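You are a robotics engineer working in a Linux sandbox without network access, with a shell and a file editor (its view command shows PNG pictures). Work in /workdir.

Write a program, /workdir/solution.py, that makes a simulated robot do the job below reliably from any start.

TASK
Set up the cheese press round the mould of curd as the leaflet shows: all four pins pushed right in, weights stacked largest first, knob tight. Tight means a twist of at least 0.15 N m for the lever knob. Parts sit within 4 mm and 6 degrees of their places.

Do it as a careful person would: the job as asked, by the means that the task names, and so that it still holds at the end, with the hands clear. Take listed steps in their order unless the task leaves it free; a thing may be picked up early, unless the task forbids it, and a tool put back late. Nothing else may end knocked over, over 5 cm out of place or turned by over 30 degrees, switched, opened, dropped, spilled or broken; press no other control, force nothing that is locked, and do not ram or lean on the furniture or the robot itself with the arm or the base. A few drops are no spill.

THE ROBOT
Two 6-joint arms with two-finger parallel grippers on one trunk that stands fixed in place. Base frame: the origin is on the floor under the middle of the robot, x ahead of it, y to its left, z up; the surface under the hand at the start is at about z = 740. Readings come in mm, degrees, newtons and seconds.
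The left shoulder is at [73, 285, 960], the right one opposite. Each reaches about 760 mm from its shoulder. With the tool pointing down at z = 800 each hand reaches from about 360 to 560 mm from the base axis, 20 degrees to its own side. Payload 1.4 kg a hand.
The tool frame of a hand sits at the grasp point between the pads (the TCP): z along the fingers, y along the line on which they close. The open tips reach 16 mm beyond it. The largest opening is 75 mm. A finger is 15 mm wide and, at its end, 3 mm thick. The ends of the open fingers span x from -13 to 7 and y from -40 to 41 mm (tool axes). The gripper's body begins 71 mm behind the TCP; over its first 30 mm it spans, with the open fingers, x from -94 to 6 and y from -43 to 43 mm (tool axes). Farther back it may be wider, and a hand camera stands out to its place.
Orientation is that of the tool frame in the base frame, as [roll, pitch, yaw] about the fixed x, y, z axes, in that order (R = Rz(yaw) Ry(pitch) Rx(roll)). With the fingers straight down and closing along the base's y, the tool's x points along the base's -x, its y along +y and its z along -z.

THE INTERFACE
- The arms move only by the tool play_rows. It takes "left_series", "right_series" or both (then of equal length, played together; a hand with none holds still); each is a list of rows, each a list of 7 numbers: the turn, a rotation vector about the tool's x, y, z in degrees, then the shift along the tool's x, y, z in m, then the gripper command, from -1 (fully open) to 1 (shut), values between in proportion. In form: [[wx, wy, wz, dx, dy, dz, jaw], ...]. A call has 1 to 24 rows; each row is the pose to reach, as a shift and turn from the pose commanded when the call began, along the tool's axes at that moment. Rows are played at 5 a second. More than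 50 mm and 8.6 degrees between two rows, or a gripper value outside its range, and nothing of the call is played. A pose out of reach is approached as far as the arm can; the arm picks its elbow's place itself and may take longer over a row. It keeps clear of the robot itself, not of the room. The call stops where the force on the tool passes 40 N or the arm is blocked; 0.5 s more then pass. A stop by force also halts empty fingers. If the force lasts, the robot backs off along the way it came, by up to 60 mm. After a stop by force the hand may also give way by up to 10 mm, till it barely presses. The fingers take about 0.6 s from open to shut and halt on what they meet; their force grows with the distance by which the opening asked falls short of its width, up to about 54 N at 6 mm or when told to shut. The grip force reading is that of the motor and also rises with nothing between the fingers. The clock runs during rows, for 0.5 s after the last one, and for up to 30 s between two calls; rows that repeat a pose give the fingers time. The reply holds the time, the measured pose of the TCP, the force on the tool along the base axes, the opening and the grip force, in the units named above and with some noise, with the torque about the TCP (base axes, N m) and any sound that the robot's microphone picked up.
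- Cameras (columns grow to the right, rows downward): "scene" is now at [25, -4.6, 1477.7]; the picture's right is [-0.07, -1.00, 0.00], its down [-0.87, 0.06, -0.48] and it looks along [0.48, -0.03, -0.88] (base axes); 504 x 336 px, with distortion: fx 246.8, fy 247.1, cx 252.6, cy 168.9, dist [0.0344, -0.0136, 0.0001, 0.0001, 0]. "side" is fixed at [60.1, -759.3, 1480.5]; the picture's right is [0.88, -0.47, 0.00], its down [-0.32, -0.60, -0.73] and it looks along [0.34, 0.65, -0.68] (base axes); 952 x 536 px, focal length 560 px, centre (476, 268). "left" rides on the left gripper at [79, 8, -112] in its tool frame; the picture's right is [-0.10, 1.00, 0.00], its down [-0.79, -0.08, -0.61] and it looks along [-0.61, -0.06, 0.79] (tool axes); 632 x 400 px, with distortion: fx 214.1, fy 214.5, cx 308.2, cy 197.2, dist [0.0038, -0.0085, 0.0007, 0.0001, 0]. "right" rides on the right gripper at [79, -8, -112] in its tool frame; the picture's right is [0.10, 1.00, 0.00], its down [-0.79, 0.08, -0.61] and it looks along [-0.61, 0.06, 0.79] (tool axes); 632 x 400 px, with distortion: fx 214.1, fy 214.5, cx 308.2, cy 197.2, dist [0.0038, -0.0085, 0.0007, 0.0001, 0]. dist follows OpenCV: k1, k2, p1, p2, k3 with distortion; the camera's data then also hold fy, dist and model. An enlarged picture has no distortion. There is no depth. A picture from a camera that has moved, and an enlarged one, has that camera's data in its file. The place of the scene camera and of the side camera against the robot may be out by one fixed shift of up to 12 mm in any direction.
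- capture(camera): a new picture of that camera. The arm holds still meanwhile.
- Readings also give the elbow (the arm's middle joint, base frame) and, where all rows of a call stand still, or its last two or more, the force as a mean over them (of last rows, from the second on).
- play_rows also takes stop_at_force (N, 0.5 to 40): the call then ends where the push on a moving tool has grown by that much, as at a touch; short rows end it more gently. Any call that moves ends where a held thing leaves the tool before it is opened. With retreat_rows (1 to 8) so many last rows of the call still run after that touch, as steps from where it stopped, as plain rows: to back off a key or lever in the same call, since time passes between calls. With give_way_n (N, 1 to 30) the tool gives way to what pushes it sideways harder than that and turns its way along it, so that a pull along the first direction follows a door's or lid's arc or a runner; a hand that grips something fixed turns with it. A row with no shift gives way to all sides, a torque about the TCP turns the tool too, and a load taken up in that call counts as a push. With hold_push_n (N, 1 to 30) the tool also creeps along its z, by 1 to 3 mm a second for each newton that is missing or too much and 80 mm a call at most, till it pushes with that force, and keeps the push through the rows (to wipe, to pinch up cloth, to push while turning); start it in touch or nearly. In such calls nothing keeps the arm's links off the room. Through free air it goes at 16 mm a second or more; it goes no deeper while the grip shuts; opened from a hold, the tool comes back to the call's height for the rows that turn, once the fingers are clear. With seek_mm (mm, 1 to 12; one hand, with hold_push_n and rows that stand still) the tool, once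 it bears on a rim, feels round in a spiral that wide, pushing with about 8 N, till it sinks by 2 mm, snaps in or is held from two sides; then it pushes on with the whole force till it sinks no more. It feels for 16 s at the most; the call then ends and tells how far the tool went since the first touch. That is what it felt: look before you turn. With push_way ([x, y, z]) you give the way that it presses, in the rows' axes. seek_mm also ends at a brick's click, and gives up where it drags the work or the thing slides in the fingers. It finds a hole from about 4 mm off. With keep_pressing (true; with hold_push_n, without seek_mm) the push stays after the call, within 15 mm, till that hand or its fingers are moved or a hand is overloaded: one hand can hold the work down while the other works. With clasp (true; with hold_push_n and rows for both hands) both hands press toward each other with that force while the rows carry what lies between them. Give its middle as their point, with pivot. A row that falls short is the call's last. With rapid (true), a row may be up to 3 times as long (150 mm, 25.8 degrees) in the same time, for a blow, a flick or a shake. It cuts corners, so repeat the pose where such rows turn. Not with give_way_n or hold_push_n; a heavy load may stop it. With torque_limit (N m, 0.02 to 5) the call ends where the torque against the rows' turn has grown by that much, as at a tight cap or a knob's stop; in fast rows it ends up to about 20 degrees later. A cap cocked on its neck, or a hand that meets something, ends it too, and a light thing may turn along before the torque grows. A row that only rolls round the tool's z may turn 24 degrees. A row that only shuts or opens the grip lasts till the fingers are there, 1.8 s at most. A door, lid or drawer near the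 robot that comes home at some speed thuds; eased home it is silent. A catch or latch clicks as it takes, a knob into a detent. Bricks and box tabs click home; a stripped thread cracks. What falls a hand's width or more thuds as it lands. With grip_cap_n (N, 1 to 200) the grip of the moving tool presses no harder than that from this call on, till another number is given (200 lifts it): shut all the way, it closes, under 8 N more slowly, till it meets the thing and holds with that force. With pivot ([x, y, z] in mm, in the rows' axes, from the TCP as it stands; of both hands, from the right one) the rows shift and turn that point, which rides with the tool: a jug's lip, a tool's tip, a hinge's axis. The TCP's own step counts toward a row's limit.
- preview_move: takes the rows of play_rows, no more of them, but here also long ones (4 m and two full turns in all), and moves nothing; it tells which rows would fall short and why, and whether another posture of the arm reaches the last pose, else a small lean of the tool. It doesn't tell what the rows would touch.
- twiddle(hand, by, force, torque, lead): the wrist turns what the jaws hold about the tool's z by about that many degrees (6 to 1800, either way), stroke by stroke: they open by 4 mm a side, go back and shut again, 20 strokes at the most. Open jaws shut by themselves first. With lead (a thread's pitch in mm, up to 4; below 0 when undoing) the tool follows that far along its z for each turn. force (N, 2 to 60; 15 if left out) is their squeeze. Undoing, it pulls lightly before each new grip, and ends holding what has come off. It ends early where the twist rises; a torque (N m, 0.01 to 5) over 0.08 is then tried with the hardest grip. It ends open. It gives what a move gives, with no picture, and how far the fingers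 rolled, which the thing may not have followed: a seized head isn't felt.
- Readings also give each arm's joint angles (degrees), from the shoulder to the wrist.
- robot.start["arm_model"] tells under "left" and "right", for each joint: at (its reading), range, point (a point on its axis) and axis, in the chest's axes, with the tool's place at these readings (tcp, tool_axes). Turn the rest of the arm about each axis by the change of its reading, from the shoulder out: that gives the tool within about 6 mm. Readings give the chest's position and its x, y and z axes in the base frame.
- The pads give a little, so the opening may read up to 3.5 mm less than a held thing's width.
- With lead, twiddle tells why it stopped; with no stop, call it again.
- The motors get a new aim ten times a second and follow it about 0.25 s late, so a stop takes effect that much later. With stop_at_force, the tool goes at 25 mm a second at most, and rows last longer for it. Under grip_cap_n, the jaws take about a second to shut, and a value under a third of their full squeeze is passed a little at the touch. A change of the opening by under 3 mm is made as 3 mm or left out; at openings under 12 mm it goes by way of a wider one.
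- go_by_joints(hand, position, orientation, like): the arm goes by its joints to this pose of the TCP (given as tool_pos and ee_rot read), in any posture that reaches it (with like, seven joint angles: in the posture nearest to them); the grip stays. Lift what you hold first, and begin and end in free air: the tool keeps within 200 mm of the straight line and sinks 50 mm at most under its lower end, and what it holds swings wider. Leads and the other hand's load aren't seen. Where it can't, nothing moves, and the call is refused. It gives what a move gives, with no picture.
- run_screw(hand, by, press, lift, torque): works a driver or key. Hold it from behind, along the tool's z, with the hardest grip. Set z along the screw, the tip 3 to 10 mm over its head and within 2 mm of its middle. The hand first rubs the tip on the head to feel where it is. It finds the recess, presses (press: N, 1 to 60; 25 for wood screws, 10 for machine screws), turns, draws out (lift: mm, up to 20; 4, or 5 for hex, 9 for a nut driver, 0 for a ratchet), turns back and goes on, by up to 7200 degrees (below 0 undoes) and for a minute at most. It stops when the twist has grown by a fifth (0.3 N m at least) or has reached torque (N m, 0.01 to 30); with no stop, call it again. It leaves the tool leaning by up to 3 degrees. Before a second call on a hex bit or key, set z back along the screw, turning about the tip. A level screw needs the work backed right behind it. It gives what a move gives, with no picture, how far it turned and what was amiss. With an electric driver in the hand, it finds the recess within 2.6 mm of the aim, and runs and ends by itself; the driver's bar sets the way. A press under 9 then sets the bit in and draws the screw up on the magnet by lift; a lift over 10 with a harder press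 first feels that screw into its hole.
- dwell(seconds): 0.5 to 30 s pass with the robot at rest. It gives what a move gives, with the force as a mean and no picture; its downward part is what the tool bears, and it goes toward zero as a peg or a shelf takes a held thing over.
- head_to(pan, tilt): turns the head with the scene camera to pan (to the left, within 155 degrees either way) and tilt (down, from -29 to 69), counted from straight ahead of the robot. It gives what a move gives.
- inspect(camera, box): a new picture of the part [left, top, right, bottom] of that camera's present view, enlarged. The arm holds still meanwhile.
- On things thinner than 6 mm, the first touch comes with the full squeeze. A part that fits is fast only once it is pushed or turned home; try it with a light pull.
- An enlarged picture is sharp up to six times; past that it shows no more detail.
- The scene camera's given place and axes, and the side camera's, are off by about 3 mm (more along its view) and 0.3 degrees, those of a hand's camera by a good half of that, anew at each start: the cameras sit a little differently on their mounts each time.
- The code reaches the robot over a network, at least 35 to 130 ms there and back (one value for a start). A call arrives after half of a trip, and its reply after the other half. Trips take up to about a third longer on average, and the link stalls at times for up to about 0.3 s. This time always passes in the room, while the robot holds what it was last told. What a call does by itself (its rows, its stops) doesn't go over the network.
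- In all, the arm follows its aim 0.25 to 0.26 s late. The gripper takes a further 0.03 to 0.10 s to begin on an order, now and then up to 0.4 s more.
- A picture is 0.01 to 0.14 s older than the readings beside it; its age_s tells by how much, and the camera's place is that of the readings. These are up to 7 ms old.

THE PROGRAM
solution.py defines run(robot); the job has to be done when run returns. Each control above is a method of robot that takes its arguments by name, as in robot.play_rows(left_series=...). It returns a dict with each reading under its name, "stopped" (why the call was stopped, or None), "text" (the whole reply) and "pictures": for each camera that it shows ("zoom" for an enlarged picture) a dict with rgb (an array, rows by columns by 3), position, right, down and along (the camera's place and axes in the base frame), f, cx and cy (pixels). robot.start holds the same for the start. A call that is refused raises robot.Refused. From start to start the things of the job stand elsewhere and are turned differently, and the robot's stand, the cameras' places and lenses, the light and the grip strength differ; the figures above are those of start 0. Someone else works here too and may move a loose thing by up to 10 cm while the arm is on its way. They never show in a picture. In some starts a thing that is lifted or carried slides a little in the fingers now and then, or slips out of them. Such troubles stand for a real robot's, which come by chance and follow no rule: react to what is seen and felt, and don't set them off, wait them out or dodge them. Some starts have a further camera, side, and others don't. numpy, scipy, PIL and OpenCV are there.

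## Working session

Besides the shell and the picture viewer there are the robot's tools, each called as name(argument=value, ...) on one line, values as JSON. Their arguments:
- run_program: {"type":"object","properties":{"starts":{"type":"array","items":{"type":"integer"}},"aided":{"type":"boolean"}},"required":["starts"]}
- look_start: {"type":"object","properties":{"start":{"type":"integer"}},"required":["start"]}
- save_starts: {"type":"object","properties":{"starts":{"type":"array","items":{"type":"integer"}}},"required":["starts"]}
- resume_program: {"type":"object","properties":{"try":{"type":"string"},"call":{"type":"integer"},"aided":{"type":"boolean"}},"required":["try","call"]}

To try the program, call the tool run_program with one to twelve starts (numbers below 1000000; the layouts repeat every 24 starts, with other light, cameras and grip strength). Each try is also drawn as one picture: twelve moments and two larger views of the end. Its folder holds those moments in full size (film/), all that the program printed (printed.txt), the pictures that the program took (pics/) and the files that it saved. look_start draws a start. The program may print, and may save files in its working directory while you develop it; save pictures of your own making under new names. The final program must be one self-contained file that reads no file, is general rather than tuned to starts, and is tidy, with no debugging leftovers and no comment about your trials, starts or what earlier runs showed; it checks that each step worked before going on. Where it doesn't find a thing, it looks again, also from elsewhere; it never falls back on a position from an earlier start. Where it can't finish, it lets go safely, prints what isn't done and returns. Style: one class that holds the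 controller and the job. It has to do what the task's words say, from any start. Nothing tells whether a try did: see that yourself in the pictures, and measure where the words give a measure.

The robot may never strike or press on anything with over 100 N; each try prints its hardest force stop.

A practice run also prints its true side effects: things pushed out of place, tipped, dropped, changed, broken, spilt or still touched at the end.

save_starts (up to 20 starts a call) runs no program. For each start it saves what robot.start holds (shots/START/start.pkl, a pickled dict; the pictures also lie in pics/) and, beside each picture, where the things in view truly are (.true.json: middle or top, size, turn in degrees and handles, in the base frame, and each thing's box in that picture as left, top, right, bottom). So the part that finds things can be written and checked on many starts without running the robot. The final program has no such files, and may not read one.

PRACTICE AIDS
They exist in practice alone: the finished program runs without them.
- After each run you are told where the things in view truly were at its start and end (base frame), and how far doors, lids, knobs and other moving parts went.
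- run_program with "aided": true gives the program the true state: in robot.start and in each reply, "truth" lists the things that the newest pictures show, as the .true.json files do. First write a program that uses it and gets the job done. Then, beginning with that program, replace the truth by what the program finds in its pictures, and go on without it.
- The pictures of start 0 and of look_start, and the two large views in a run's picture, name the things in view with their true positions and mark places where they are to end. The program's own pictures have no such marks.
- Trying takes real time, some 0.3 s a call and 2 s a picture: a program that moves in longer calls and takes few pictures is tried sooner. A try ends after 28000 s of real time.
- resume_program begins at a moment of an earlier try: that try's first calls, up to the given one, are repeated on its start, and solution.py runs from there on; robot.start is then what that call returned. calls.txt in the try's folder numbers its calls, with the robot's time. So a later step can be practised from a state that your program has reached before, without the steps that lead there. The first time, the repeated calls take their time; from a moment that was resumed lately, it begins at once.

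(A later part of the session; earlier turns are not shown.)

```bash
cd /workdir && sed -n 1,330p src/h_job.py
```

```text
    def head_view(self, points=None):
        """A picture from the head, enlarged round the points if any are given."""
        if points is None:
            view = self.head = make_view(self.robot.capture(camera="scene")["pictures"]["scene"])
        else:
            box = zoom_box(self.head, points, 1 / 6)
            view = make_view(self.robot.inspect(camera="scene", box=box)["pictures"]["zoom"])
        return copy_at(view, self.head_fault @ view.pose)

    def table_views(self):
        """Pictures of the whole table from the head, with the arms out of the way."""
        for arm in self.arms:
            self.park(arm)
        self.note(self.robot.head_to(pan=0, tilt=60))
        return [self.head_view()] + [self.head_view(list(itertools.product((200, 800), (y - 250, y + 250), [TABLE])))
                                     for y in (-480, 480, 0)]

    def align_head(self, views, shifts, free_things=()):
        """Corrects the head camera's place by the known things in its pictures."""
        before = views[0].pose
        fit(views[1:], [thing for thing in self.things if thing.kind not in UNMODELLED],
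            [freedom(views, before[:3, 3], (0.3, 0.3, 0), shifts)]
            + [freedom([thing], thing.pose[:3, 3], (0, 0, 3), (20, 20, 0)) for thing in free_things], widths=(4, 4, 2.5, 2.5))
        self.head_fault = views[0].pose @ inverse(before) @ self.head_fault

    def add_part(self, name, kind, place):
        self.parts[name] = Record(name=name, kind=kind, form=SHAPES[kind], pose=place, lost=place is None,
                                  mounted=False, askew=False, mishaps=0, refuted=[])

    def survey(self):
        """Finds the table and all that stands on it."""
        self.parts, self.fixtures[1:] = {}, [Record(kind="unseen", form=SHAPES["unseen"], pose=pose())]
        views = self.table_views()
        self.fixtures.pop()
        self.table = table_top(views)
        for kind in ("frame", "leaflet", "lever", "bar", "full rack", "pan", "mould", "follower", *WEIGHTS, "plunger", "knob"):
            finds = search(views, kind, self.things, self.table)
            place = finds[0].pose if finds and finds[0].score > (0.2 if kind == "leaflet" else SURE) else None
            if kind in MASS:
                self.add_part(kind, kind, place)
            elif place is not None:
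                self.fixtures.append(Record(kind=kind, form=SHAPES[kind], pose=place))
        self.align_head(views, (0, 0, 8), self.things)
        if not any(part.lost for part in self.parts.values()):
            self.fixtures += strangers(views, self.things, self.table)
        rack = next((thing for thing in self.fixtures if thing.kind == "full rack"), None)
        for index, place in enumerate(RACK_PLACES):
            self.add_part(f"pin{index}", "pin", rack and rack.pose @ place)
        if rack:
            rack.kind, rack.form = "rack", SHAPES["rack"]

    def sightings(self):
        """Pictures of the table from the head and then from a raised hand at several places.

        Each set comes with the hands that hide things in it, and with the means to enlarge a part of it.
        """
        views = self.table_views()
        self.align_head(views, 3)
        yield views, [], self.head_view
        for arm in self.arms:
            for x, y, heading in ((300, 150, 0), (590, 380, -50), (330, 480, -10), (280, -20, 0)):
                with contextlib.suppress(Trouble):
                    self.make_room(arm)
                    self.travel(arm, aim((x, arm.side * y, 1000), arm.side * heading, 20))
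                    yield *self.look(arm), functools.partial(self.hand_view, arm)

    def search_seat(self, part):
        """Looks from the head whether a part is in its seat or on the way into it."""
        target, press, known = seat_of(part.name, self.parts), self.press_parts(), self.others(part)
        view = self.head_view(target.goals[0][:3, 3] + 130 * np.vstack([np.eye(3), -np.eye(3)]))
        fit([view], press, [freedom([view], press[0].pose[:3, 3], 0.3, 4)], rough=1, widths=(6, 3))
        image = evidence(view, part.form, known, self.table)
        return [judge(view, image, copy_at(part, shifted(target.goals[0], -short * target.way)), known, 1.0, 1.5)
                for short in np.arange(0, target.depth, 6)]

    def find(self, part):
        """Searches for a part from one place after another, and looks closely at whatever may be it."""
        finds, part.lost = [], True

        def merit(found):
            off = 0 if part.pose is None else apart(found.pose, part.pose)[0]
            return found.score - max(off - 150, 0) / 2000 - 0.15 * sum(lies_alike(found, place) for place in part.refuted)

        for views, hands, enlarge in self.sightings():
            known, spots = self.others(part) + hands, []
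            if not hands and self.parts["frame"].mounted and part.kind != "frame":
                finds += self.search_seat(part)
            for hint in sorted(search(views, part.kind, known, self.table, True), key=merit, reverse=True):
                spot = carry(hint.pose, part.form.centre)
                if max(map(merit, finds), default=0) > CERTAIN or hint.score < 0.15 or len(spots) == 5:
                    break
                if all(np.linalg.norm(spot - other) > 45 for other in spots):
                    spots.append(spot)
                    closer = enlarge(spot + (part.form.radius + 15) * np.vstack([np.eye(3), -np.eye(3)]))
                    finds += search([closer], part.kind, known, self.table, True)
            if max(map(merit, finds), default=0) > SURE:
                break
        if max(map(merit, finds), default=0) < 0.7 * SURE:
            raise Trouble(f"the {part.kind} is nowhere to be seen")
        part.pose, part.lost = max(finds, key=merit).pose, False
        part.askew = apart(part.pose, resting(part.kind, part.pose[:3, 3], bearing(part.pose[:, 0]))) > (1, 1)

    @staticmethod
    def doubt(part, words):
        """Gives a step up and has its part searched for anew, with less trust in the place where it seemed to be."""
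        part.lost = True
        part.refuted.append(part.pose)
        raise Trouble(words)

    # ---- handling a part

    def make_room(self, arm):
        for other in self.arms:
            if other is not arm:
                self.park(other)

    def load(self, arm, part=None, share=1.0):
        """Tells the controller what weight the hand bears."""
        mass = share * MASS[part.kind] if part else 0.0
        arm.drag.cov[12], arm.drag.cov[:, 12] = 0, 0
        arm.drag.mean[12], arm.drag.cov[12, 12] = mass, (0.3 * mass) ** 2
        if part:
            arm.centre = carry(arm.in_hand, MASS_CENTRE.get(part.kind, part.form.centre))

    def grip(self, part, plan):
        """Goes to a part, looks where it truly lies, and shuts the jaws on it."""
        arm, expected = plan.arm, part.pose
        self.make_room(arm)
        self.travel(arm, shifted(part.pose @ plan.grasp, -HOVER * plan.way), plan.opening)
        for height in (0.45 * HOVER, 0):
            self.look(arm, part, seated=plan.seated)
            if part.support < 0.3 and not plan.seated:
                self.look(arm, part, [surroundings(part, part.form.centre)])
            if part.support < 0.3:
                part.pose = expected
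                self.doubt(part, f"the {part.kind} is not where it was")
            self.approach(arm, shifted(part.pose @ plan.grasp, -height * plan.way), plan.way, 5 if height else 1.5)
        self.set_jaws(arm, 0, grip_cap_n=200)
        if not -4.5 < arm.opening - plan.width < 3:
            self.set_jaws(arm, plan.opening)
            self.back_off(arm, -HOVER * plan.way)
            raise Trouble(f"the {part.kind} did not come between the pads")
        arm.held, arm.in_hand, arm.width, part.askew = part, inverse(plan.grasp), plan.width, False
        self.load(arm, part)

    def check_hold(self, arm, focus=None, spots=()):
        """Looks how the held part sits in the fingers."""
        self.look(arm, focus, spots)
        if arm.held.support < 0.25:
            raise Trouble(f"the {arm.held.kind} is not seen in the hand")

    def take(self, part, plan):
        self.grip(part, plan)
        self.back_off(plan.arm, HOVER * Z)
        self.check_hold(plan.arm)

    def let_go(self, arm, away, opening=None):
        """Hands the weight over to what the part rests on, opens the jaws and backs away."""
        self.load(arm)
        self.rest(arm, 2)
        arm.held = None
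        self.set_jaws(arm, opening or arm.width + 12)
        self.back_off(arm, away)

    def lay(self, arm, goal):
        """Sets the held part down on the table."""
        part = arm.held
        self.travel(arm, shifted(goal, 30 * Z) @ inverse(arm.in_hand))
        self.check_hold(arm)
        self.approach(arm, shifted(goal, 4 * Z) @ inverse(arm.in_hand), -Z, 3)
        self.plunge(arm, -8 * Z)
        self.let_go(arm, HOVER * (Z if goal[2, 2] > 0.99 else -self.tool(arm)[:3, 2]))
        part.pose = goal

    def set_upright(self, part):
        """Stands a toppled part up again, in as many goes as that takes."""
        for room in (*ROOMS, *ROOMS):
            spots = free_spots(part, self.others(part), self.on_table, room) if toppled(part) else ()
            plan = len(spots) and best_righting(self.arms, part, self.others(part), spots)
            if plan:
                self.take(part, plan)
                self.lay(plan.arm, plan.goal)
                self.find(part)
        if toppled(part):
            self.doubt(part, f"the {part.kind} can't be stood up")

    def on_table(self, points):
        return within(self.table, points, 25) & (points[..., 0] > 200)

    # ---- the frame

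    def haul(self, frame, plan):
        """Lifts the frame just clear of the table and takes it through the plan."""
        arm, before = plan.arm, frame.pose
        self.grip(frame, plan)
        change = frame.pose @ inverse(before)
        tools = [shifted(between(change @ place, place, min(k / 4, 1)), 12 * Z) @ plan.grasp
                 for k, place in enumerate(plan.places)]
        tools = [self.tool(arm), tools[0], *tools]
        for first in range(0, len(tools) - 1, 5):
            self.drive(arm, np.vstack([line(arm, a, b, 15) for a, b in zip(tools[first:], tools[first + 1:first + 6])]))
        self.slide(arm, shifted(tools[-1], -16 * Z), free=False)
        self.leave_frame(arm)

    def leave_frame(self, arm):
        frame = arm.held
        self.let_go(arm, -HOVER * self.tool(arm)[:3, 2], 70)
        frame.pose = resting("frame", frame.pose[:3, 3], bearing(frame.pose[:, 0]))
        self.look(arm, frame, width=2.5)
        if frame.support < 0.3:
            self.find(frame)

    def move_aside(self, part, stand):
        """Lays a part out of the frame's way, where it can later be taken to its seat; tells whether that could be done."""
        self.set_upright(part)
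        frame = self.parts["frame"]
        there = copy_at(frame, stand.pose)
        target = seat_of(part.name, {**self.parts, "frame": there}) if part.kind in ("bar", "lever") else None
        taken = [*self.others(part), there, *[copy_at(frame, place) for place in stand.way[::3]]]
        for room in ROOMS:
            spots = free_spots(part, taken, self.on_table, room)
            plan = best_relay(self.arms, part, target, self.others(part), spots, self.others(part, frame) + [there])
            if plan:
                self.take(part, plan)
                self.lay(plan.arm, plan.goal)
                return True
        return False

    def place_frame(self, frame):
        """Stands the frame with its front to the robot where the hands reach all of it, clearing the way first."""
        movable = set(MASS) - {"pin"}
        for _ in range(16):
            stand = best_stand(self.arms, frame, self.others(frame), movable)
            if not stand:
                break
            length, angle = apart(frame.pose, stand.pose)
            if length < 14 and angle < 5:
                frame.mounted = True
                return
            if not stand.blocking:
                plan = best_haul(self.arms, frame, stand.pose, self.others(frame))
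                if not plan:
                    break
                self.haul(frame, plan)
            elif not any(self.move_aside(part, stand) for part in stand.blocking):
                movable.remove(max(stand.blocking, key=lambda part: part.form.radius).kind)
        raise Trouble("the frame can't be brought within reach")

    # ---- fitting a part

    def aim_at(self, part, goal):
        """A part's seat as it now is, with the one of its poses that is nearest to the goal."""
        target = seat_of(part.name, self.parts)
        target.goal = min(target.goals, key=lambda place: apart(place, goal)[1])
        target.across = np.linalg.svd(target.way[None])[2][1:]
        target.leads = np.array(LEADS.get(part.kind, [(0, 0, 0)]), float)
        level = part.kind == "pin"
        target.run = unit(target.way - 0.45 * level * Z)  # a pin comes down to its hole, over the bar's edge
        target.slack = 7.0 if level else 3.0
        return target

    @staticmethod
    def short_of(part, target):
        """How far a part still has to go into its seat."""
        return ((carry(target.goal, target.leads) - carry(part.pose, target.leads)) @ target.way).max()

    @staticmethod
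    def tool_for(arm, target, short, aside=(0, 0)):
        return shifted(target.goal, aside @ target.across - short * target.way) @ inverse(arm.in_hand)

    def rub(self, arm, target, short, middle, size, force, phase=0.0, drag=0.4):
        """Presses the held part lightly on the rim and rubs it round in a spiral, so that it drops in where it fits."""
        out = np.sqrt(np.linspace(0, 1, 22))
        angle = 5 * np.pi * out + phase
        offsets = middle + size * out[:, None] * np.c_[np.cos(angle), np.sin(angle)]
        tools = np.array([self.tool_for(arm, target, short, aside) for aside in offsets])
        forces = force * (target.way + drag * unit(np.gradient(offsets, axis=0)) @ target.across)
        self.drive(arm, angles_for(arm, tools), (forces, carry(arm.in_hand, target.leads).mean(0)), free=False)

    def feed(self, arm, target, aside):
        """Takes the held part on into its seat, wriggling it where it sticks; gives how far it is short then."""
        short, wriggles = self.short_of(arm.held, target), 0
        grip = dict(grip_cap_n=SOFT_GRIP) if arm.held.kind == "pin" else {}
        while True:
            wanted = short - 20 if short > 22 else -1 - target.slack
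            self.slide(arm, self.tool_for(arm, target, wanted, aside), 5, free=False, **grip)
            short, last = self.short_of(arm.held, target), short
            if wanted < 0 and short < target.slack or last - short < 2.5 and wriggles == 3:
                return short
            if last - short < 2.5:
                wriggles += 1
                self.rub(arm, target, short - 3, aside, 1.5 + 0.7 * wriggles, 1.5 + 0.5 * wriggles, 2.0 * wriggles)
                short = self.short_of(arm.held, target)

    def line_up(self, arm, goal):
        """Holds the part just before its seat and looks closely at both."""
        part, target = arm.held, self.aim_at(arm.held, goal)
        self.run_up(arm, self.tool_for(arm, target, target.depth + 2 * target.slack), target.run)
        self.check_hold(arm, spots=[surroundings(part, lead) for lead in target.leads])
        return self.aim_at(part, goal)

    def draw_out(self, arm, target, room):
        """Takes the held part back out of its seat, and grips it hard again."""
        self.slide(arm, self.tool_for(arm, target, target.depth + room), 6, free=False)
        self.rest(arm, 2, grip_cap_n=200)

    def insert(self, arm, goal):
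        """Takes the held part to its seat and into it, feeling round about where it meets the rim."""
        part, frame = arm.held, self.parts["frame"]
        target = self.aim_at(part, goal)
        self.travel(arm, self.tool_for(arm, target, target.depth + 25))
        self.check_hold(arm, None if part.kind in HIDING else frame)
        if frame.support < 0.3 and frame.seen > 60:
            self.look(arm, frame, width=4.0)
        for count, aside in enumerate(PECKS):
            target = self.line_up(arm, goal)
            inside = max(target.depth - 4, 1.5)
            self.approach(arm, self.tool_for(arm, target, target.depth + GATE, aside), target.run, 0.7,
                          carry(arm.in_hand, target.leads), 2)
            self.plunge(arm, target.way * (self.short_of(part, target) - max(target.depth - 7, -2)))
            for phase in (0, np.pi):
                if self.short_of(part, target) > inside:
                    self.rub(arm, target, target.depth - 1, aside, 2.5 + 0.2 * count, 2.0, phase + count)
            if self.short_of(part, target) < inside and self.feed(arm, target, aside) < target.slack:
                return target
            self.draw_out(arm, target, target.slack + 2)
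        raise Trouble(f"the {part.kind} does not go in")

    def carry_plan(self, part):
```

```bash
cd /workdir && sed -n 331,800p src/h_job.py
```

```text
        """How to take a part to its seat; it is first laid elsewhere if it can't well get there as it lies."""
        target = seat_of(part.name, self.parts)
        self.set_upright(part)
        plan = best_carry(self.arms, part, target, self.others(part))
        for room in () if in_seat(part, target) else ROOMS:
            if not plan or plan.cost > 7 + part.mishaps:
                spots = free_spots(part, self.others(part), self.on_table, room)
                relay = best_relay(self.arms, part, target, self.others(part), spots)
                if relay and (not plan or relay.cost + 2 < plan.cost):
                    self.take(part, relay)
                    self.lay(relay.arm, relay.goal)
                    plan = best_carry(self.arms, part, target, self.others(part))
        if not plan:
            self.doubt(part, f"no hand can take the {part.kind} to its place")
        return plan

    def leave_seated(self, arm, target):
        """Lets go of a part in its seat and looks how it sits there."""
        part = arm.held
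        if part.kind == "pin":
            self.let_go(arm, -30 * target.way)
            self.back_off(arm, 60 * Z - 15 * target.way)
        else:
            self.let_go(arm, -(target.depth + 25) * target.way)
        part.pose = target.goal
        self.look(arm, part, [surroundings(part, part.form.centre)] if part.form.radius < 45 else (), seated=True)
        if part.support < 0.25:
            self.find(part)

    def sits_right(self, part):
        target = self.aim_at(part, part.pose)
        return (self.short_of(part, target) < 3 and apart(part.pose, target.goal)[0] < 4.5
                and angle_between(part.pose[:3, 2], target.goal[:3, 2]) < 5)

    def mount(self, part):
        """Takes a part to its seat; one that is in it but not right in is pushed on or seated anew."""
        if not self.sits_right(part):
            plan = self.carry_plan(part)
            arm, target = plan.arm, self.aim_at(part, plan.goal)
            if plan.seated:
                self.grip(part, plan)
            else:
                self.take(part, plan)
            if not (plan.seated and part.kind == "pin" and part.mishaps % 2 and self.feed(arm, target, (0, 0)) < target.slack):
                if plan.seated:
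                    self.draw_out(arm, target, 25)
                target = self.insert(arm, plan.goal)
            if part.kind == "knob":
                self.start_thread(arm)
            self.leave_seated(arm, target)
        if not self.sits_right(part):
            raise Trouble(f"the {part.kind} is not right in its place")
        part.pose, part.mounted = self.aim_at(part, part.pose).goal, True

    # ---- the knob

    def start_thread(self, arm):
        """Turns the knob a little as it is held, pressing it lightly on the thread."""
        tool, centre = self.tool(arm), arm.held.pose[:3, 3]
        path = angles_for(arm, np.array([about(centre, -Z * angle) @ tool for angle in range(0, 31, 5)]))
        self.drive(arm, path[:np.argmin(np.r_[leeway(arm, path) > 5, False]) or 1], (-2 * Z, PAD), free=False)

    def look_at_knob(self, arm):
        """Finds the knob's height on the spindle anew; gives how far it still stands above the weights."""
        knob = self.parts["knob"]
        self.look(arm, knob, [surroundings(knob, knob.form.centre)], seated=True)
        lever = self.parts["lever"].pose
        local = inverse(lever) @ knob.pose
        height = np.clip(local[2, 3], THREAD_END, THREAD_START)
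        knob.pose = lever @ upright((SPINDLE, 0, height), bearing(local[:, 0]))
        return local[2, 3] - THREAD_END

    def tighten(self, knob):
        """Screws the knob down stroke by stroke, till it is seen on the weights and twice resists a fresh grip."""
        stroke = best_stroke(self.arms, knob, self.others(knob))
        if not stroke:
            raise Trouble("no hand can turn the knob")
        arm, resisted = stroke.arm, 0
        self.make_room(arm)
        self.travel(arm, pose(knob.pose[:3, 3] + 30 * Z) @ stroke.tools[0], KNOB_OPENING)
        for count in range(60):
            if resisted or count % 4 == 0:
                gap = self.look_at_knob(arm)
                if resisted >= 2 and gap < 4:
                    self.back_off(arm, 35 * Z)
                    return
                self.slide(arm, pose(knob.pose[:3, 3]) @ stroke.tools[0])
            path = angles_for(arm, pose(knob.pose[:3, 3]) @ stroke.tools)
            self.set_jaws(arm, 0, grip_cap_n=20)
            if arm.opening < 26:
                raise Trouble("the knob did not come between the pads")
            stopped = self.drive(arm, path, free=False, torque_limit=TIGHT)["stopped"]
            resisted = resisted + 1 if "torque" in str(stopped) else 0
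            self.set_jaws(arm, KNOB_OPENING)
            self.drive(arm, path[np.linalg.norm(path - self.angles(arm), axis=1).argmin()::-1])
        raise Trouble("the knob does not get tight")

    # ---- the whole job

    def put_aside(self, arm):
        """Lays what a hand holds on a free spot of the table."""
        part = arm.held
        target = self.aim_at(part, part.pose)
        if in_seat(part, target):
            self.draw_out(arm, target, 25)
        else:
            self.withdraw(arm)
        self.look(arm)
        for room in ROOMS:
            goal = best_spot(arm, self.others(part), free_spots(part, self.others(part), self.on_table, room))
            if goal is not None:
                return self.lay(arm, goal)
        raise Trouble(f"there is no room to lay the {part.kind} down")

    def free_hands(self):
        for arm in self.arms:
            if arm.held and arm.held.kind == "frame":
                self.leave_frame(arm)
            elif arm.held:
                self.put_aside(arm)
            elif not self.parked(arm):
                self.set_jaws(arm, arm.opening + 14 * (arm.jaw == 1))
                self.withdraw(arm)

    def persist(self, step, *parts):
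        """Does a step, freeing the hands and taking it up anew when it goes wrong; tells whether it got done."""
        for count in range(ATTEMPTS):
            try:
                if count:
                    self.free_hands()
                for part in self.parts.values() if parts else ():
                    if part.lost:
                        self.find(part)
                step(*parts)
                return True
            except (Trouble, self.robot.Refused, np.linalg.LinAlgError) as trouble:
                print(f"Mishap: {trouble}.")
                for part in parts:
                    part.mishaps += 1
        return False

    def stand_clear(self):
        if any(arm.held or arm.jaw == 1 for arm in self.arms):
            self.free_hands()
        for arm in self.arms:
            self.park(arm)

    def work(self):
        """Does the leaflet's steps in their order, and says what is left undone."""
        todo = {"standing the frame": (self.place_frame, "frame"),
                **{f"fitting the {name}": (self.mount, name) for name in ORDER},
                "tightening the knob": (self.tighten, "knob")}
        if self.persist(self.survey):
            for words, (step, name) in list(todo.items()):
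                if not self.persist(step, self.parts[name]):
                    break
                del todo[words]
        undone = list(todo) + ([] if self.persist(self.stand_clear) else ["taking the hands clear"])
        print(f"Not done: {', '.join(undone)}." if undone else "The cheese press is set up.")


def run(robot):
    CheesePress(robot).work()
```

```bash
cd /workdir && cat src/e_plan.py
```

```text
# ------------------------------------------------------------------------------------------- planning

PAD = np.array([1.0, 0.0, 12.0])  # the point of the tool that is put on the line where the pads meet a part
HOVER, KNOB_OPENING = 55.0, 54.0
ROUND = ("pan", "mould", "follower", "plunger", "knob", *WEIGHTS)
PIN_ALONG_Y = turn(Z * 90)
# For a part that has toppled: the angles about its x at which it can lie, the height and width at which to pinch it,
# and the lean from which it drops back on its underside.
TUMBLES = {kind: Record(angles=angles, height=height, width=width, lean=lean) for kind, angles, height, width, lean in [
    ("mould", [90], 60, 3, 30), ("follower", [123], 30, 34, 45), ("bar", [90], 9, 18, 45), ("plunger", [90], 55, 20, 0),
    ("lever", [90, -90], 10, 20, 30), ("knob", [80, 180], 21, 32, 0),
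    *[(name, [90], 6, 2 * radius, 45) for name, radius in WEIGHTS.items()]]}


def hand_spheres(arm, opening):
    """Spheres (centre and radius) that cover a hand, its wrist and its camera, with more room the farther back."""
    rows = [(x, y, -86, 18) for x in (-77, -55, -33, -11) for y in (-26, 0, 26)]
    rows += [(-44, 0, -125, 33), (-44, 0, -166, 38), (87, 8 * arm.side, -122, 20)]
    rows += [(x, x * arm.side / 11, -120, 8) for x in (0, 20, 40, 60)]
    for z in (14.7, 11.5, 8, 4, 0, -5, -11, -18, -27, -38, -50, -62):
        low, radius = np.interp(z, FINGER[:, 0], FINGER[:, 1]), np.interp(z, FINGER[:, 0], FINGER[:, 2]) / 2
        rows += [(x, side * (opening / 2 + radius), z, radius)
                 for x in np.linspace(low + radius, 6 - radius, 4) for side in (-1, 1)]
    rows = np.array(rows, float)
    rows[:, 3] += 0.04 * (16 - rows[:, 2])
    return rows


def part_spheres(form, place):
    """Points that outline a part at a pose, as spheres without size."""
    points = np.vstack(form.edges[:, :3])
    _, first = np.unique(np.round(points / max(form.radius / 8, 6)), axis=0, return_index=True)
    return np.c_[carry(place, points[first]), np.zeros(len(first))]


def gaps_between(things, centres, radii, reach=30.0):
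    """The least gap between each set of spheres and the things, up to reach."""
    points, radii = centres.reshape(-1, 3).T.copy(), np.broadcast_to(radii, centres.shape[:-1]).ravel()
    gaps, low, high = np.full(len(radii), reach), points.min(1), points.max(1)
    for thing in things:
        form, middle, back = thing.form, carry(thing.pose, thing.form.centre), inverse(thing.pose)
        if np.linalg.norm(middle - np.clip(middle, low, high)) < form.radius + radii.max() + reach:
            local = back[:3, :3] @ points + back[:3, 3:]
            outside = np.maximum(form.low[:, None] - local, local - form.high[:, None]).max(0)
            near = np.flatnonzero(outside - radii < gaps)
            if len(near):
                gaps[near] = np.minimum(gaps[near], distance(form, local[:, near].T) - radii[near])
    return gaps.reshape(centres.shape[:-1]).min(-1)


def room_for(arm, angles, spheres, things):
    """The least gap that an arm keeps from the things, the table and its own upper arm, at each set of angles."""
    tools, joints, axes = chain(arm, angles)
    centres = tools[:, :3, :3] @ spheres[:, :3].T + tools[:, :3, 3:]
    upper, offsets = joints[:, 2] - joints[:, 1], centres - joints[:, 1, :, None]
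    along = np.clip(upper[:, None] @ offsets / arm.links[1] ** 2, 0, 1)
    own = (np.linalg.norm(offsets - along * upper[..., None], axis=1) - spheres[:, 3] - 50).min(1)
    forearm = [joints[:, 2] + share * (joints[:, 3] - joints[:, 2]) for share in (0.4, 0.7, 1.0)]
    centres = np.concatenate([centres, np.stack([*forearm, joints[:, 4] + 55 * axes[:, 4]], 2)], 2).swapaxes(1, 2)
    radii = np.r_[spheres[:, 3], 50, 50, 50, 46]
    return np.min([own, (centres[..., 2] - TABLE - radii).min(1), gaps_between(things, centres, radii)], 0)


def strain(arm, angles):
    """A cost for postures near joint limits, a straight elbow or a folded wrist; endless beyond them."""
    spare, angles = leeway(arm, angles), np.nan_to_num(angles)
    return np.where(spare < 5, np.inf, 8 / np.maximum(spare - 3, 1) + (np.maximum(55 - angles[..., 2], 0) / 22) ** 2
                    + (angles[..., 4] / 55) ** 4)


def rate(arm, tools, ways, lengths, openings, things):
    """The cost of each tool pose for a hand that backs straight away from it, against its way, by the lengths."""
    spheres = np.unique(np.vstack([hand_spheres(arm, opening) for opening in np.atleast_1d(openings)]), axis=0)
    tools = np.repeat(tools[:, None], len(lengths), 1)
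    tools[..., :3, 3] -= np.reshape(ways, (-1, 1, 3)) * np.array(lengths, float)[:, None]
    angles = angles_for(arm, tools)
    cost = strain(arm, angles).max(1)
    for k in range(len(lengths)):
        fine = np.flatnonzero(cost < np.inf)
        if len(fine):
            _, first, same = np.unique(angles[fine, k].round(1), axis=0, return_index=True, return_inverse=True)
            room = room_for(arm, angles[fine[first], k], spheres, things)[same.ravel()]
            cost[fine] += np.where(room < 1, np.inf, (2.0 if k else 1.0) / np.maximum(room, 1))
    return cost


def hold_at(low, heading, tilt):
    """The tool pose that puts the pads over a point, with the fingertips just down to its height."""
    lift = 4 * np.cos(np.radians(tilt)) + 5 * abs(np.sin(np.radians(tilt)))
    return aim(np.add(low, lift * Z), heading, tilt) @ pose(-PAD)


def toppled(part):
    return part.kind in TUMBLES and part.pose[2, 2] < 0.8


def grasps_of(part):
    """The ways to take a part as it lies: tool poses in its axes, with the widths, the opening and their costs.

    The costs are shaken up after each mishap with the part, so that other ways get their turn.
    """
    kind, around, tilts = part.kind, range(0, 360, 15), range(-20, 51, 5)
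    if toppled(part):
        height, width = TUMBLES[kind].height, TUMBLES[kind].width
        across, tilts, opening = part.pose[:3, 0 if kind in ROUND else 2], range(-55, 56, 5), min(width + 24, 75)
        spots = [(carry(part.pose, (side, 0, height)) - 5 * Z, bearing(across) + k, width, 0)
                 for side in ((-40.5, 40.5) if kind == "mould" else (0,)) for k in (-90, 90)]
    elif kind in ("pan", "mould"):
        radius, height = (56.5, 11 + 2 * (part.mishaps % 2)) if kind == "pan" else (40.5, 50)
        spots = [(turn(Z * heading) @ Y * radius * side + Z * height, heading, 3, 0)
                 for heading in around for side in (-1, 1)]
        opening = 30
    elif kind in ("bar", "lever"):
        width, tilts = 50 if kind == "bar" else 16, range(-45, 51, 5)
        spots = [((x, 0, height), heading, width, abs(x) / 25 + height / 8)
                 for x in (-30, -15, 0, 15, 30) for heading in (0, 180) for height in (4, 8)]
        opening = width + 22
    elif kind == "frame":
        spots = [((x, 0, height), heading, 42 if heading % 180 == 0 else 24, (x < 0) * 3 + (heading % 180 == 0))
                 for x in POSTS for height in (85, 115) for heading in (90, 270, 0, 180)]
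        spots += [((x, 0, 190), heading, 30, (x < 0) * 3 + 1.5) for x in POSTS for heading in (0, 180)]
        opening, tilts = 70, range(0, 81, 10)
    elif kind == "pin":
        low = carry(part.pose, (-31.5, 0, 0)) - 6.2 * Z
        spots, opening = [(low, bearing(part.pose[:, 0]) + k, 16, 0) for k in (0, 180)], 32
    else:
        width, height = dict(follower=(34, 24), plunger=(20, 55), knob=(30.5, 15)).get(kind) or (2 * WEIGHTS[kind], 2.5)
        around = range(0, 360, 60) if kind == "knob" else around
        spots, opening = [((0, 0, height), heading, width, 0) for heading in around], min(width + 22, 75)
    rows = [(hold_at(low, heading, tilt), width, cost + (0 if kind == "frame" else ((tilt - 20) / 35) ** 2))
            for low, heading, width, cost in spots for tilt in tilts]
    tools, widths, costs = map(np.array, zip(*rows))
    costs += np.random.default_rng(part.mishaps).uniform(0, 0.6 * max(part.mishaps - 1, 0), len(costs))
    return Record(tools=inverse(part.pose) @ tools if kind == "pin" or toppled(part) else tools, widths=widths,
                  costs=costs, opening=opening)


def seat(goals, way=-Z, depth=0.0):
    """A place for a part: the poses that will do, the way in, and how far before its end the part meets a rim."""
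    return Record(goals=np.array(goals), way=np.array(way, float), depth=depth)


def alike(kind, place):
    """The poses of a part that look the same as this one."""
    period = 15 if kind in ROUND else 180 if kind == "bar" else 360
    return [place @ upright((0, 0, 0), yaw) for yaw in range(0, 360, period)]


def leg_costs(arm, grasps, target, things, openings, wanted=True):
    """For each grasp, the least cost of coming to a seat with it and leaving, and the goal that gives it."""
    costs = np.full((len(target.goals), len(grasps.tools)), np.inf)
    wanted = np.broadcast_to(wanted, costs.shape)
    if wanted.any():
        lengths = (0, target.depth / 2 + 10, target.depth + 25)
        costs[wanted] = rate(arm, (target.goals[:, None] @ grasps.tools)[wanted], target.way, lengths, openings, things)
    return costs.min(0), costs.argmin(0)


def pick_costs(arm, part, grasps, things, way=-Z):
    return grasps.costs + leg_costs(arm, grasps, seat([part.pose], way, HOVER - 25), [*things, part], grasps.opening)[0]


def in_seat(part, target):
    """Whether a part is in a seat or on its rim."""
    offset = target.goals[0][:3, 3] - part.pose[:3, 3]
    short = offset @ target.way
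    return -6 < short < target.depth + 14 and np.linalg.norm(offset - short * target.way) < 15


def best_carry(arms, part, target, things):
    """The cheapest arm and grasp that take a part from where it lies to a seat, or None."""
    grasps, seated, best = grasps_of(part), in_seat(part, target) and not toppled(part), None
    ways = (part.pose @ grasps.tools)[:, :3, 2]
    ways = ways if toppled(part) else np.broadcast_to(target.way if seated else -Z, ways.shape)
    for arm in arms:
        picks = pick_costs(arm, part, grasps, things, ways)
        places, goals = leg_costs(arm, grasps, target, things, grasps.widths[0] + np.array([0, 12]), picks < np.inf)
        k = (picks + places).argmin()
        if picks[k] + places[k] < (best.cost if best else np.inf):
            best = Record(arm=arm, cost=picks[k] + places[k], grasp=grasps.tools[k], way=ways[k], width=grasps.widths[k],
                          opening=grasps.opening, goal=target.goals[goals[k]], seated=seated)
    return best


def copy_at(thing, place):
    return Record(**{**vars(thing), "pose": place})


def surroundings(part, point):
    """Points that span what a close look at a point of a part should show."""
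    return carry(part.pose, point) + 0.75 * min(part.form.radius, 40) * np.vstack([np.eye(3), -np.eye(3)])


def free_spots(part, things, on_table, room):
    """Poses in which a part can lie on the table with room about it."""
    yaws = [0] if part.kind in ROUND else range(-90, 90 if part.kind == "bar" else 270, 30)
    spots = np.array([upright((x, y, TABLE), yaw) for x in range(240, 620, 30) for y in range(-690, 700, 30)
                      for yaw in yaws]) @ lying(part.kind)
    points = np.einsum("nij,mj->nmi", spots[:, :3, :3], part_spheres(part.form, pose())[:, :3]) + spots[:, None, :3, 3]
    fine = on_table(points).all(1)
    return spots[fine][gaps_between(things, points[fine], 0.0, 40.0) > room]


def best_relay(arms, part, target, things, spots, later=None):
    """The cheapest carry to a spot from which the part can go on to its seat, among the things as they are later."""
    laid, later = copy_at(part, resting(part.kind, (0, 0), 0)), later or things
    first, second = grasps_of(part), grasps_of(laid)
    there, onward = np.full((2, len(spots)), np.inf)
    for arm in arms:
        seats = leg_costs(arm, second, target, later, second.widths[0] + np.array([0, 12]))[0] if target else 0
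        for total, grasps, costs in ((there, first, pick_costs(arm, part, first, things)),
                                     (onward, second, second.costs + seats)):
            for k in np.flatnonzero(costs < costs.min() + 2.5):
                np.minimum(total, costs[k] + strain(arm, angles_for(arm, spots @ grasps.tools[k])), out=total)
    guess = there + onward + np.linalg.norm(spots[:, :3, 3] - part.pose[:3, 3], axis=1) / 500
    best = None
    for _ in range(25):
        k = guess.argmin()
        if guess[k] >= (best.cost - 1.0 if best else np.inf):
            break
        plan = best_carry(arms, part, seat(alike(part.kind, spots[k])), things)
        rest = plan and best_carry(arms, copy_at(part, spots[k]), target or seat([spots[k]]), later)
        if rest and plan.cost + rest.cost < (best.cost if best else np.inf):
            best, plan.cost = plan, plan.cost + rest.cost
        guess += 0.6 * (np.linalg.norm(spots[:, :3, 3] - spots[k, :3, 3], axis=1) < 50)
        guess[k] = np.inf
    return best


def best_spot(arm, things, spots):
    """The pose in which an arm can best lay down what it holds, or None."""
    nearest = np.argsort(np.linalg.norm(spots[:, :3, 3] - arm.held.pose[:3, 3], axis=1))[:400]
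    goals = np.array([goal for spot in spots[nearest] for goal in alike(arm.held.kind, spot)[::3]]).reshape(-1, 4, 4)
    costs = rate(arm, goals @ inverse(arm.in_hand), -Z, (0, HOVER), arm.width + 12, things)
    return goals[(costs + np.linspace(0, 1, len(costs))).argmin()] if (costs < np.inf).any() else None


def best_righting(arms, part, things, spots, direct=False):
    """The carry that sets a toppled part upright or nearly so, or else lays it where the next carry can."""
    places = [place for spot in spots for place in alike(part.kind, spot)[::2]]
    places = np.random.default_rng(part.mishaps).permutation(np.reshape(places, (-1, 4, 4)))[:300]
    tumble, sign = TUMBLES[part.kind], 1 if part.kind in ROUND else np.sign(part.pose[2, 1])
    for lean in range(0, tumble.lean + 1, 15):
        plan = best_carry(arms, part, seat(places @ pose(Z * lean / 6) @ lying(part.kind, sign * lean)), things)
        if plan:
            return plan
    lean = max(tumble.angles[0], angle_between(part.pose[:3, 2], Z) - 75)
    for goal in () if direct else places[:60] @ lying(part.kind, sign * lean):
        plan = best_carry(arms, part, seat([goal]), things)
        if plan and plan.cost < 8 and best_righting(arms, copy_at(part, goal), things, spots, True):
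            return plan
    return None


def frame_ways(start, stand):
    """Lists of poses that take the frame to its stand: it is shifted first if it has to be turned round."""
    yaw = bearing(start[:, 0])
    change, shift = wrap(bearing(stand[:, 0]) - yaw), stand[:3, 3] - start[:3, 3]
    shares = np.linspace(0, 1, int(np.linalg.norm(shift) / 20) + 2)
    if abs(change) < 45:
        return [np.array([upright(start[:3, 3] + share * shift, yaw + share * change) for share in shares])]
    return [np.array([upright(start[:3, 3] + share * shift, yaw) for share in shares]
                     + [upright(stand[:3, 3], yaw + angle) for angle in np.linspace(0, total, int(abs(total) / 8) + 2)[1:]])
            for total in (change, change - 360 * np.sign(change)) if abs(total) < 215]


def frame_gaps(places, thing):
    """How near the frame's base comes to a thing at each of its places."""
    base = np.array([(x, y, 8) for x in np.linspace(-160, 160, 17) for y in np.linspace(-75, 75, 9)])
    return gaps_between([thing], np.einsum("nij,mj->nmi", places[:, :3, :3], base) + places[:, None, :3, 3], 0.0, 40.0)


def best_stand(arms, frame, things, movable):
    """Where the frame should stand for the hands to reach all of it, at little cost in clearing the way."""
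    stands = np.array([frame.pose] + [upright((x, y, TABLE), yaw) for x in range(385, 510, 15)
                                      for y in range(-150, 340, 15) for yaw in range(-120, -59, 10)])
    needs = [[aim((AXIS, 0, 255), heading, tilt) for heading in (0, 180) for tilt in (28, 35, 42)]] * 3
    needs += [[aim((x, -95, z + 5), 90, tilt) for tilt in (32, 42)] for x, z in HOLES]
    needs += [[aim((120, 0, 305), heading, tilt) for heading in range(0, 181, 30) for tilt in (25, 35)]] * 2
    farther = pose(12 * X) @ stands[:, None]
    cost = sum(np.min([strain(arm, angles_for(arm, farther @ tools)).min(1) for arm in arms], 0) for tools in needs)
    cost += np.r_[0, 2 + np.linalg.norm(stands[1:, :3, 3] - frame.pose[:3, 3], axis=1) / 200]
    cost += np.abs(wrap(np.degrees(np.arctan2(stands[:, 1, 0], stands[:, 0, 0])) + 90)) / 40
    best = Record(cost=np.inf)
    for k in np.argsort(cost):
        if cost[k] >= best.cost:
            break
        way = np.vstack(frame_ways(frame.pose, stands[k]))
        gaps = [(thing, frame_gaps(way, thing)) for thing in things]
        blocking = [thing for thing, gap in gaps if gap.min() < min(18, gap[0] - 1) or gap[-1] < min(28, gap[0] - 1)]
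        total = cost[k] + sum(1 + thing.form.radius / 200 if thing.kind in movable else np.inf for thing in blocking)
        if total < best.cost:
            best = Record(cost=total, pose=stands[k], way=way, blocking=blocking)
    return best if best.cost < np.inf else None


def best_haul(arms, frame, stand, things):
    """The arm and grasp that take the frame farthest toward its stand, with the poses that it goes through."""
    grasps, best = grasps_of(frame), None
    picks = frame.pose @ grasps.tools
    for arm, way in itertools.product(arms, frame_ways(frame.pose, stand)):
        costs = grasps.costs + rate(arm, picks, picks[:, :3, 2], (0, 20, HOVER + 20), grasps.opening, [*things, frame])
        for k in np.flatnonzero(costs < np.inf):
            tools = way @ grasps.tools[k]
            along = rate(arm, tools, tools[:, :3, 2], (0, HOVER), grasps.opening, things)
            angles = angles_for(arm, tools)
            leads = torques(arm, angles, 9.81 * MASS["frame"] * Z, carry(inverse(grasps.tools[k]), MASS_CENTRE["frame"]))
            along += (np.abs(leads / STIFFNESS).max(1) / 10.5) ** 8
            along[leeway(arm, angles - [0, 4, 3, 11, 0, 0]) < 2] = np.inf
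            along = np.maximum.accumulate(along)
            left = len(way) - 1 - np.arange(len(way))
            total = costs[k] + along + 4 * (left > 0) + 0.5 * left
            total[:min(3, len(way) - 1)] = np.inf
            if total.min() < (best.cost if best else np.inf):
                best = Record(arm=arm, cost=total.min(), grasp=grasps.tools[k], way=picks[k, :3, 2], width=grasps.widths[k],
                              opening=grasps.opening, places=way[:total.argmin() + 1], seated=False)
    return best


def best_stroke(arms, knob, things):
    """The arm and the tool poses, in the knob's place, of the longest stroke that turns it clockwise."""
    best = Record(gain=0)
    for arm, tilt in itertools.product(arms, range(20, 41, 5)):
        tools = np.array([hold_at(Z * 15, heading, tilt) for heading in range(180, -180, -8)])
        costs = rate(arm, pose(knob.pose[:3, 3]) @ tools, -Z, (0, -7, 30), KNOB_OPENING, things)
        for first, count in itertools.product(range(len(tools)), range(6, 20)):
            gain = count - 1.5 * costs[first:first + count].max() if first + count <= len(tools) else 0
            if gain > best.gain:
                best = Record(gain=gain, arm=arm, tools=tools[first:first + count])
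    return best if best.gain else None


def seat_of(name, parts):
    """Where the leaflet puts a part."""
    frame, lever = parts["frame"].pose, parts["lever"].pose
    if name.startswith("pin"):
        x, z = HOLES[int(name[3:])]
        face = -25 if z < 170 else -15
        return seat([frame @ pose((x, face + 21.5, z), PIN_ALONG_Y)], frame[:3, 1], 71.5 + face)
    if name in WEIGHTS or name == "knob":
        height = THREAD_START if name == "knob" else LEVER_HEIGHT + 12 * list(WEIGHTS).index(name)
        return seat(alike(name, lever @ pose((SPINDLE, 0, height))), -lever[:3, 2], 82 - height)
    parent, offset, depth = dict(
        pan=("frame", (AXIS, 0, BASE_TOP), 6.4), mould=("pan", (0, 0, 4), 5), follower=("mould", (0, 0, 40), 30),
        bar=("frame", (AXIS, 0, SHOULDER), POST_TOP - SHOULDER), plunger=("frame", (AXIS, 0, 106), 46),
        lever=("frame", (POSTS[0] - PIVOT, 0, 179.5), POST_TOP - 179.5))[name]
    return seat(alike(name, parts[parent].pose @ pose(offset)), -Z, depth)


def lying(kind, tumble=0):
    """The pose of a part on level ground at the origin, tumbled by an angle about its x."""
    rotation = turn(Y * 4.3 if kind == "pin" else X * tumble)
    return pose(-Z * (SHAPES[kind].edges[:, :3] @ rotation[2]).min(), rotation)


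def resting(kind, position, yaw):
    """The pose in which a part is laid on the table."""
    return upright((*position[:2], TABLE), yaw) @ lying(kind)


def line(arm, start, end, step=12.0):
    """Joint angles that take the tool straight from one pose to another."""
    length, angle = apart(start, end)
    count = int(max(length / step, angle * 3 / step)) + 1
    return angles_for(arm, np.array([between(start, end, k / count) for k in range(1, count + 1)]))


def marks(arm, angles):
    """Three points that ride with the tool and tell how far it moves."""
    return tool_at(arm, angles)[..., :3, :] @ np.array([(0, 0, 0, 1), (0, 0, -250, 1), (200, 0, 0, 1)]).T


def spread_out(arm, corners, step):
    """Joint angles along straight lines through corners, with the tool moving by about step from one to the next."""
    dense = np.vstack([np.linspace(a, b, 30, endpoint=False) for a, b in zip(corners, corners[1:])] + [corners[-1]])
    gone = np.r_[0, np.cumsum(np.linalg.norm(np.diff(marks(arm, dense), axis=0), axis=1).max(1) + 1e-6)]
    stops = np.linspace(0, gone[-1], int(gone[-1] / step) + 2)
    return np.array([np.interp(stops, gone, column) for column in dense.T]).T


def route(arm, start, goal, spheres, things, level, seed):
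    """Corners of a free way between two postures, or None; level is a direction of the tool to keep upward."""
    ends = np.array([start, goal])
    tight = room_for(arm, ends, spheres, things)

    def crowding(angles):
        away = np.linalg.norm(marks(arm, angles)[:, None] - marks(arm, ends), axis=2).max(2)
        room, wanted = room_for(arm, angles, spheres, things), (tight - 1.5 + 0.15 * away).min(1)
        tipped = level is not None and tool_at(arm, angles)[:, 2, :3] @ level < np.cos(np.radians(15))
        return np.where((room < np.minimum(wanted, 10)) | tipped, np.inf, np.maximum(np.minimum(wanted, 24) - room, 0))

    def crowding_along(a, b):
        return crowding(spread_out(arm, [a, b], 22)).max()

    if crowding_along(start, goal) < 2:
        return ends
    rng, count = np.random.default_rng(seed), 400
    tools = tool_at(arm, start + np.clip(rng.uniform(-0.4, 1.4, (count, 1)), 0, 1) * (goal - start))
    rise = rng.uniform(0, 1, (count, 1)) ** 1.5 * np.maximum(1150 - tools[:, 2:3, 3], 80)
    inward = (arm.base - tools[:, :3, 3]) * (1, 1, 0) * rng.uniform(-0.1, 0.45, (count, 1)) * np.minimum(rise / 80, 1)
    back = tools[:, :3, 2] * np.maximum(rng.uniform(-200, 130, (count, 1)), 0)
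    tools[:, :3, 3] += rise * (Z + rng.normal(size=(count, 3)) * (0.2, 0.2, 0)) + inward - back
    nodes = angles_for(arm, tools) + rng.normal(size=(count, 6)) * rise / 50 * (level is None)
    aside = [turn(Z * (heading + 20 * seed)) @ (1, 0, 0.2 * seed) for heading in range(0, 360, 60) if seed]
    near = [shifted(end, length * way) for end in tool_at(arm, ends) for way in (Z, -end[:3, 2], *aside)
            for length in (50, 110, 180)]
    nodes = np.vstack([angles_for(arm, near), nodes])
    nodes = nodes[leeway(arm, nodes) > 3]
    nodes = np.vstack([ends, nodes[crowding(nodes) < 1 + 4 * seed][:90 + 20 * seed]]) if len(nodes) else ends
    lengths = np.linalg.norm((nodes[:, None] - nodes) * (2, 2, 2, 1, 1, 0.5), axis=2)
    costs, tried, best, least = 5 + lengths + lengths ** 2 / 30, set(), None, np.inf
    while len(tried) < 500:
        (_, bound, *_), before = dijkstra(costs, indices=0, return_predecessors=True)
        if bound * (1.1 + len(tried) / 100) >= least:
            break
        way = [1]
        while way[0] > 0:
            way.insert(0, before[way[0]])
        for i, j in {(min(pair), max(pair)) for pair in zip(way, way[1:])} - tried:
            costs[i, j] = costs[j, i] = costs[i, j] + 15 * crowding_along(nodes[i], nodes[j])
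            tried.add((i, j))
        if costs[way[:-1], way[1:]].sum() < least:
            best, least = way, costs[way[:-1], way[1:]].sum()
    if best is None:
        return None
    for corner in best[1:-1]:
        k = best.index(corner)
        if crowding_along(nodes[best[k - 1]], nodes[best[k + 1]]) < 2:
            best.remove(corner)
    return nodes[best]
```

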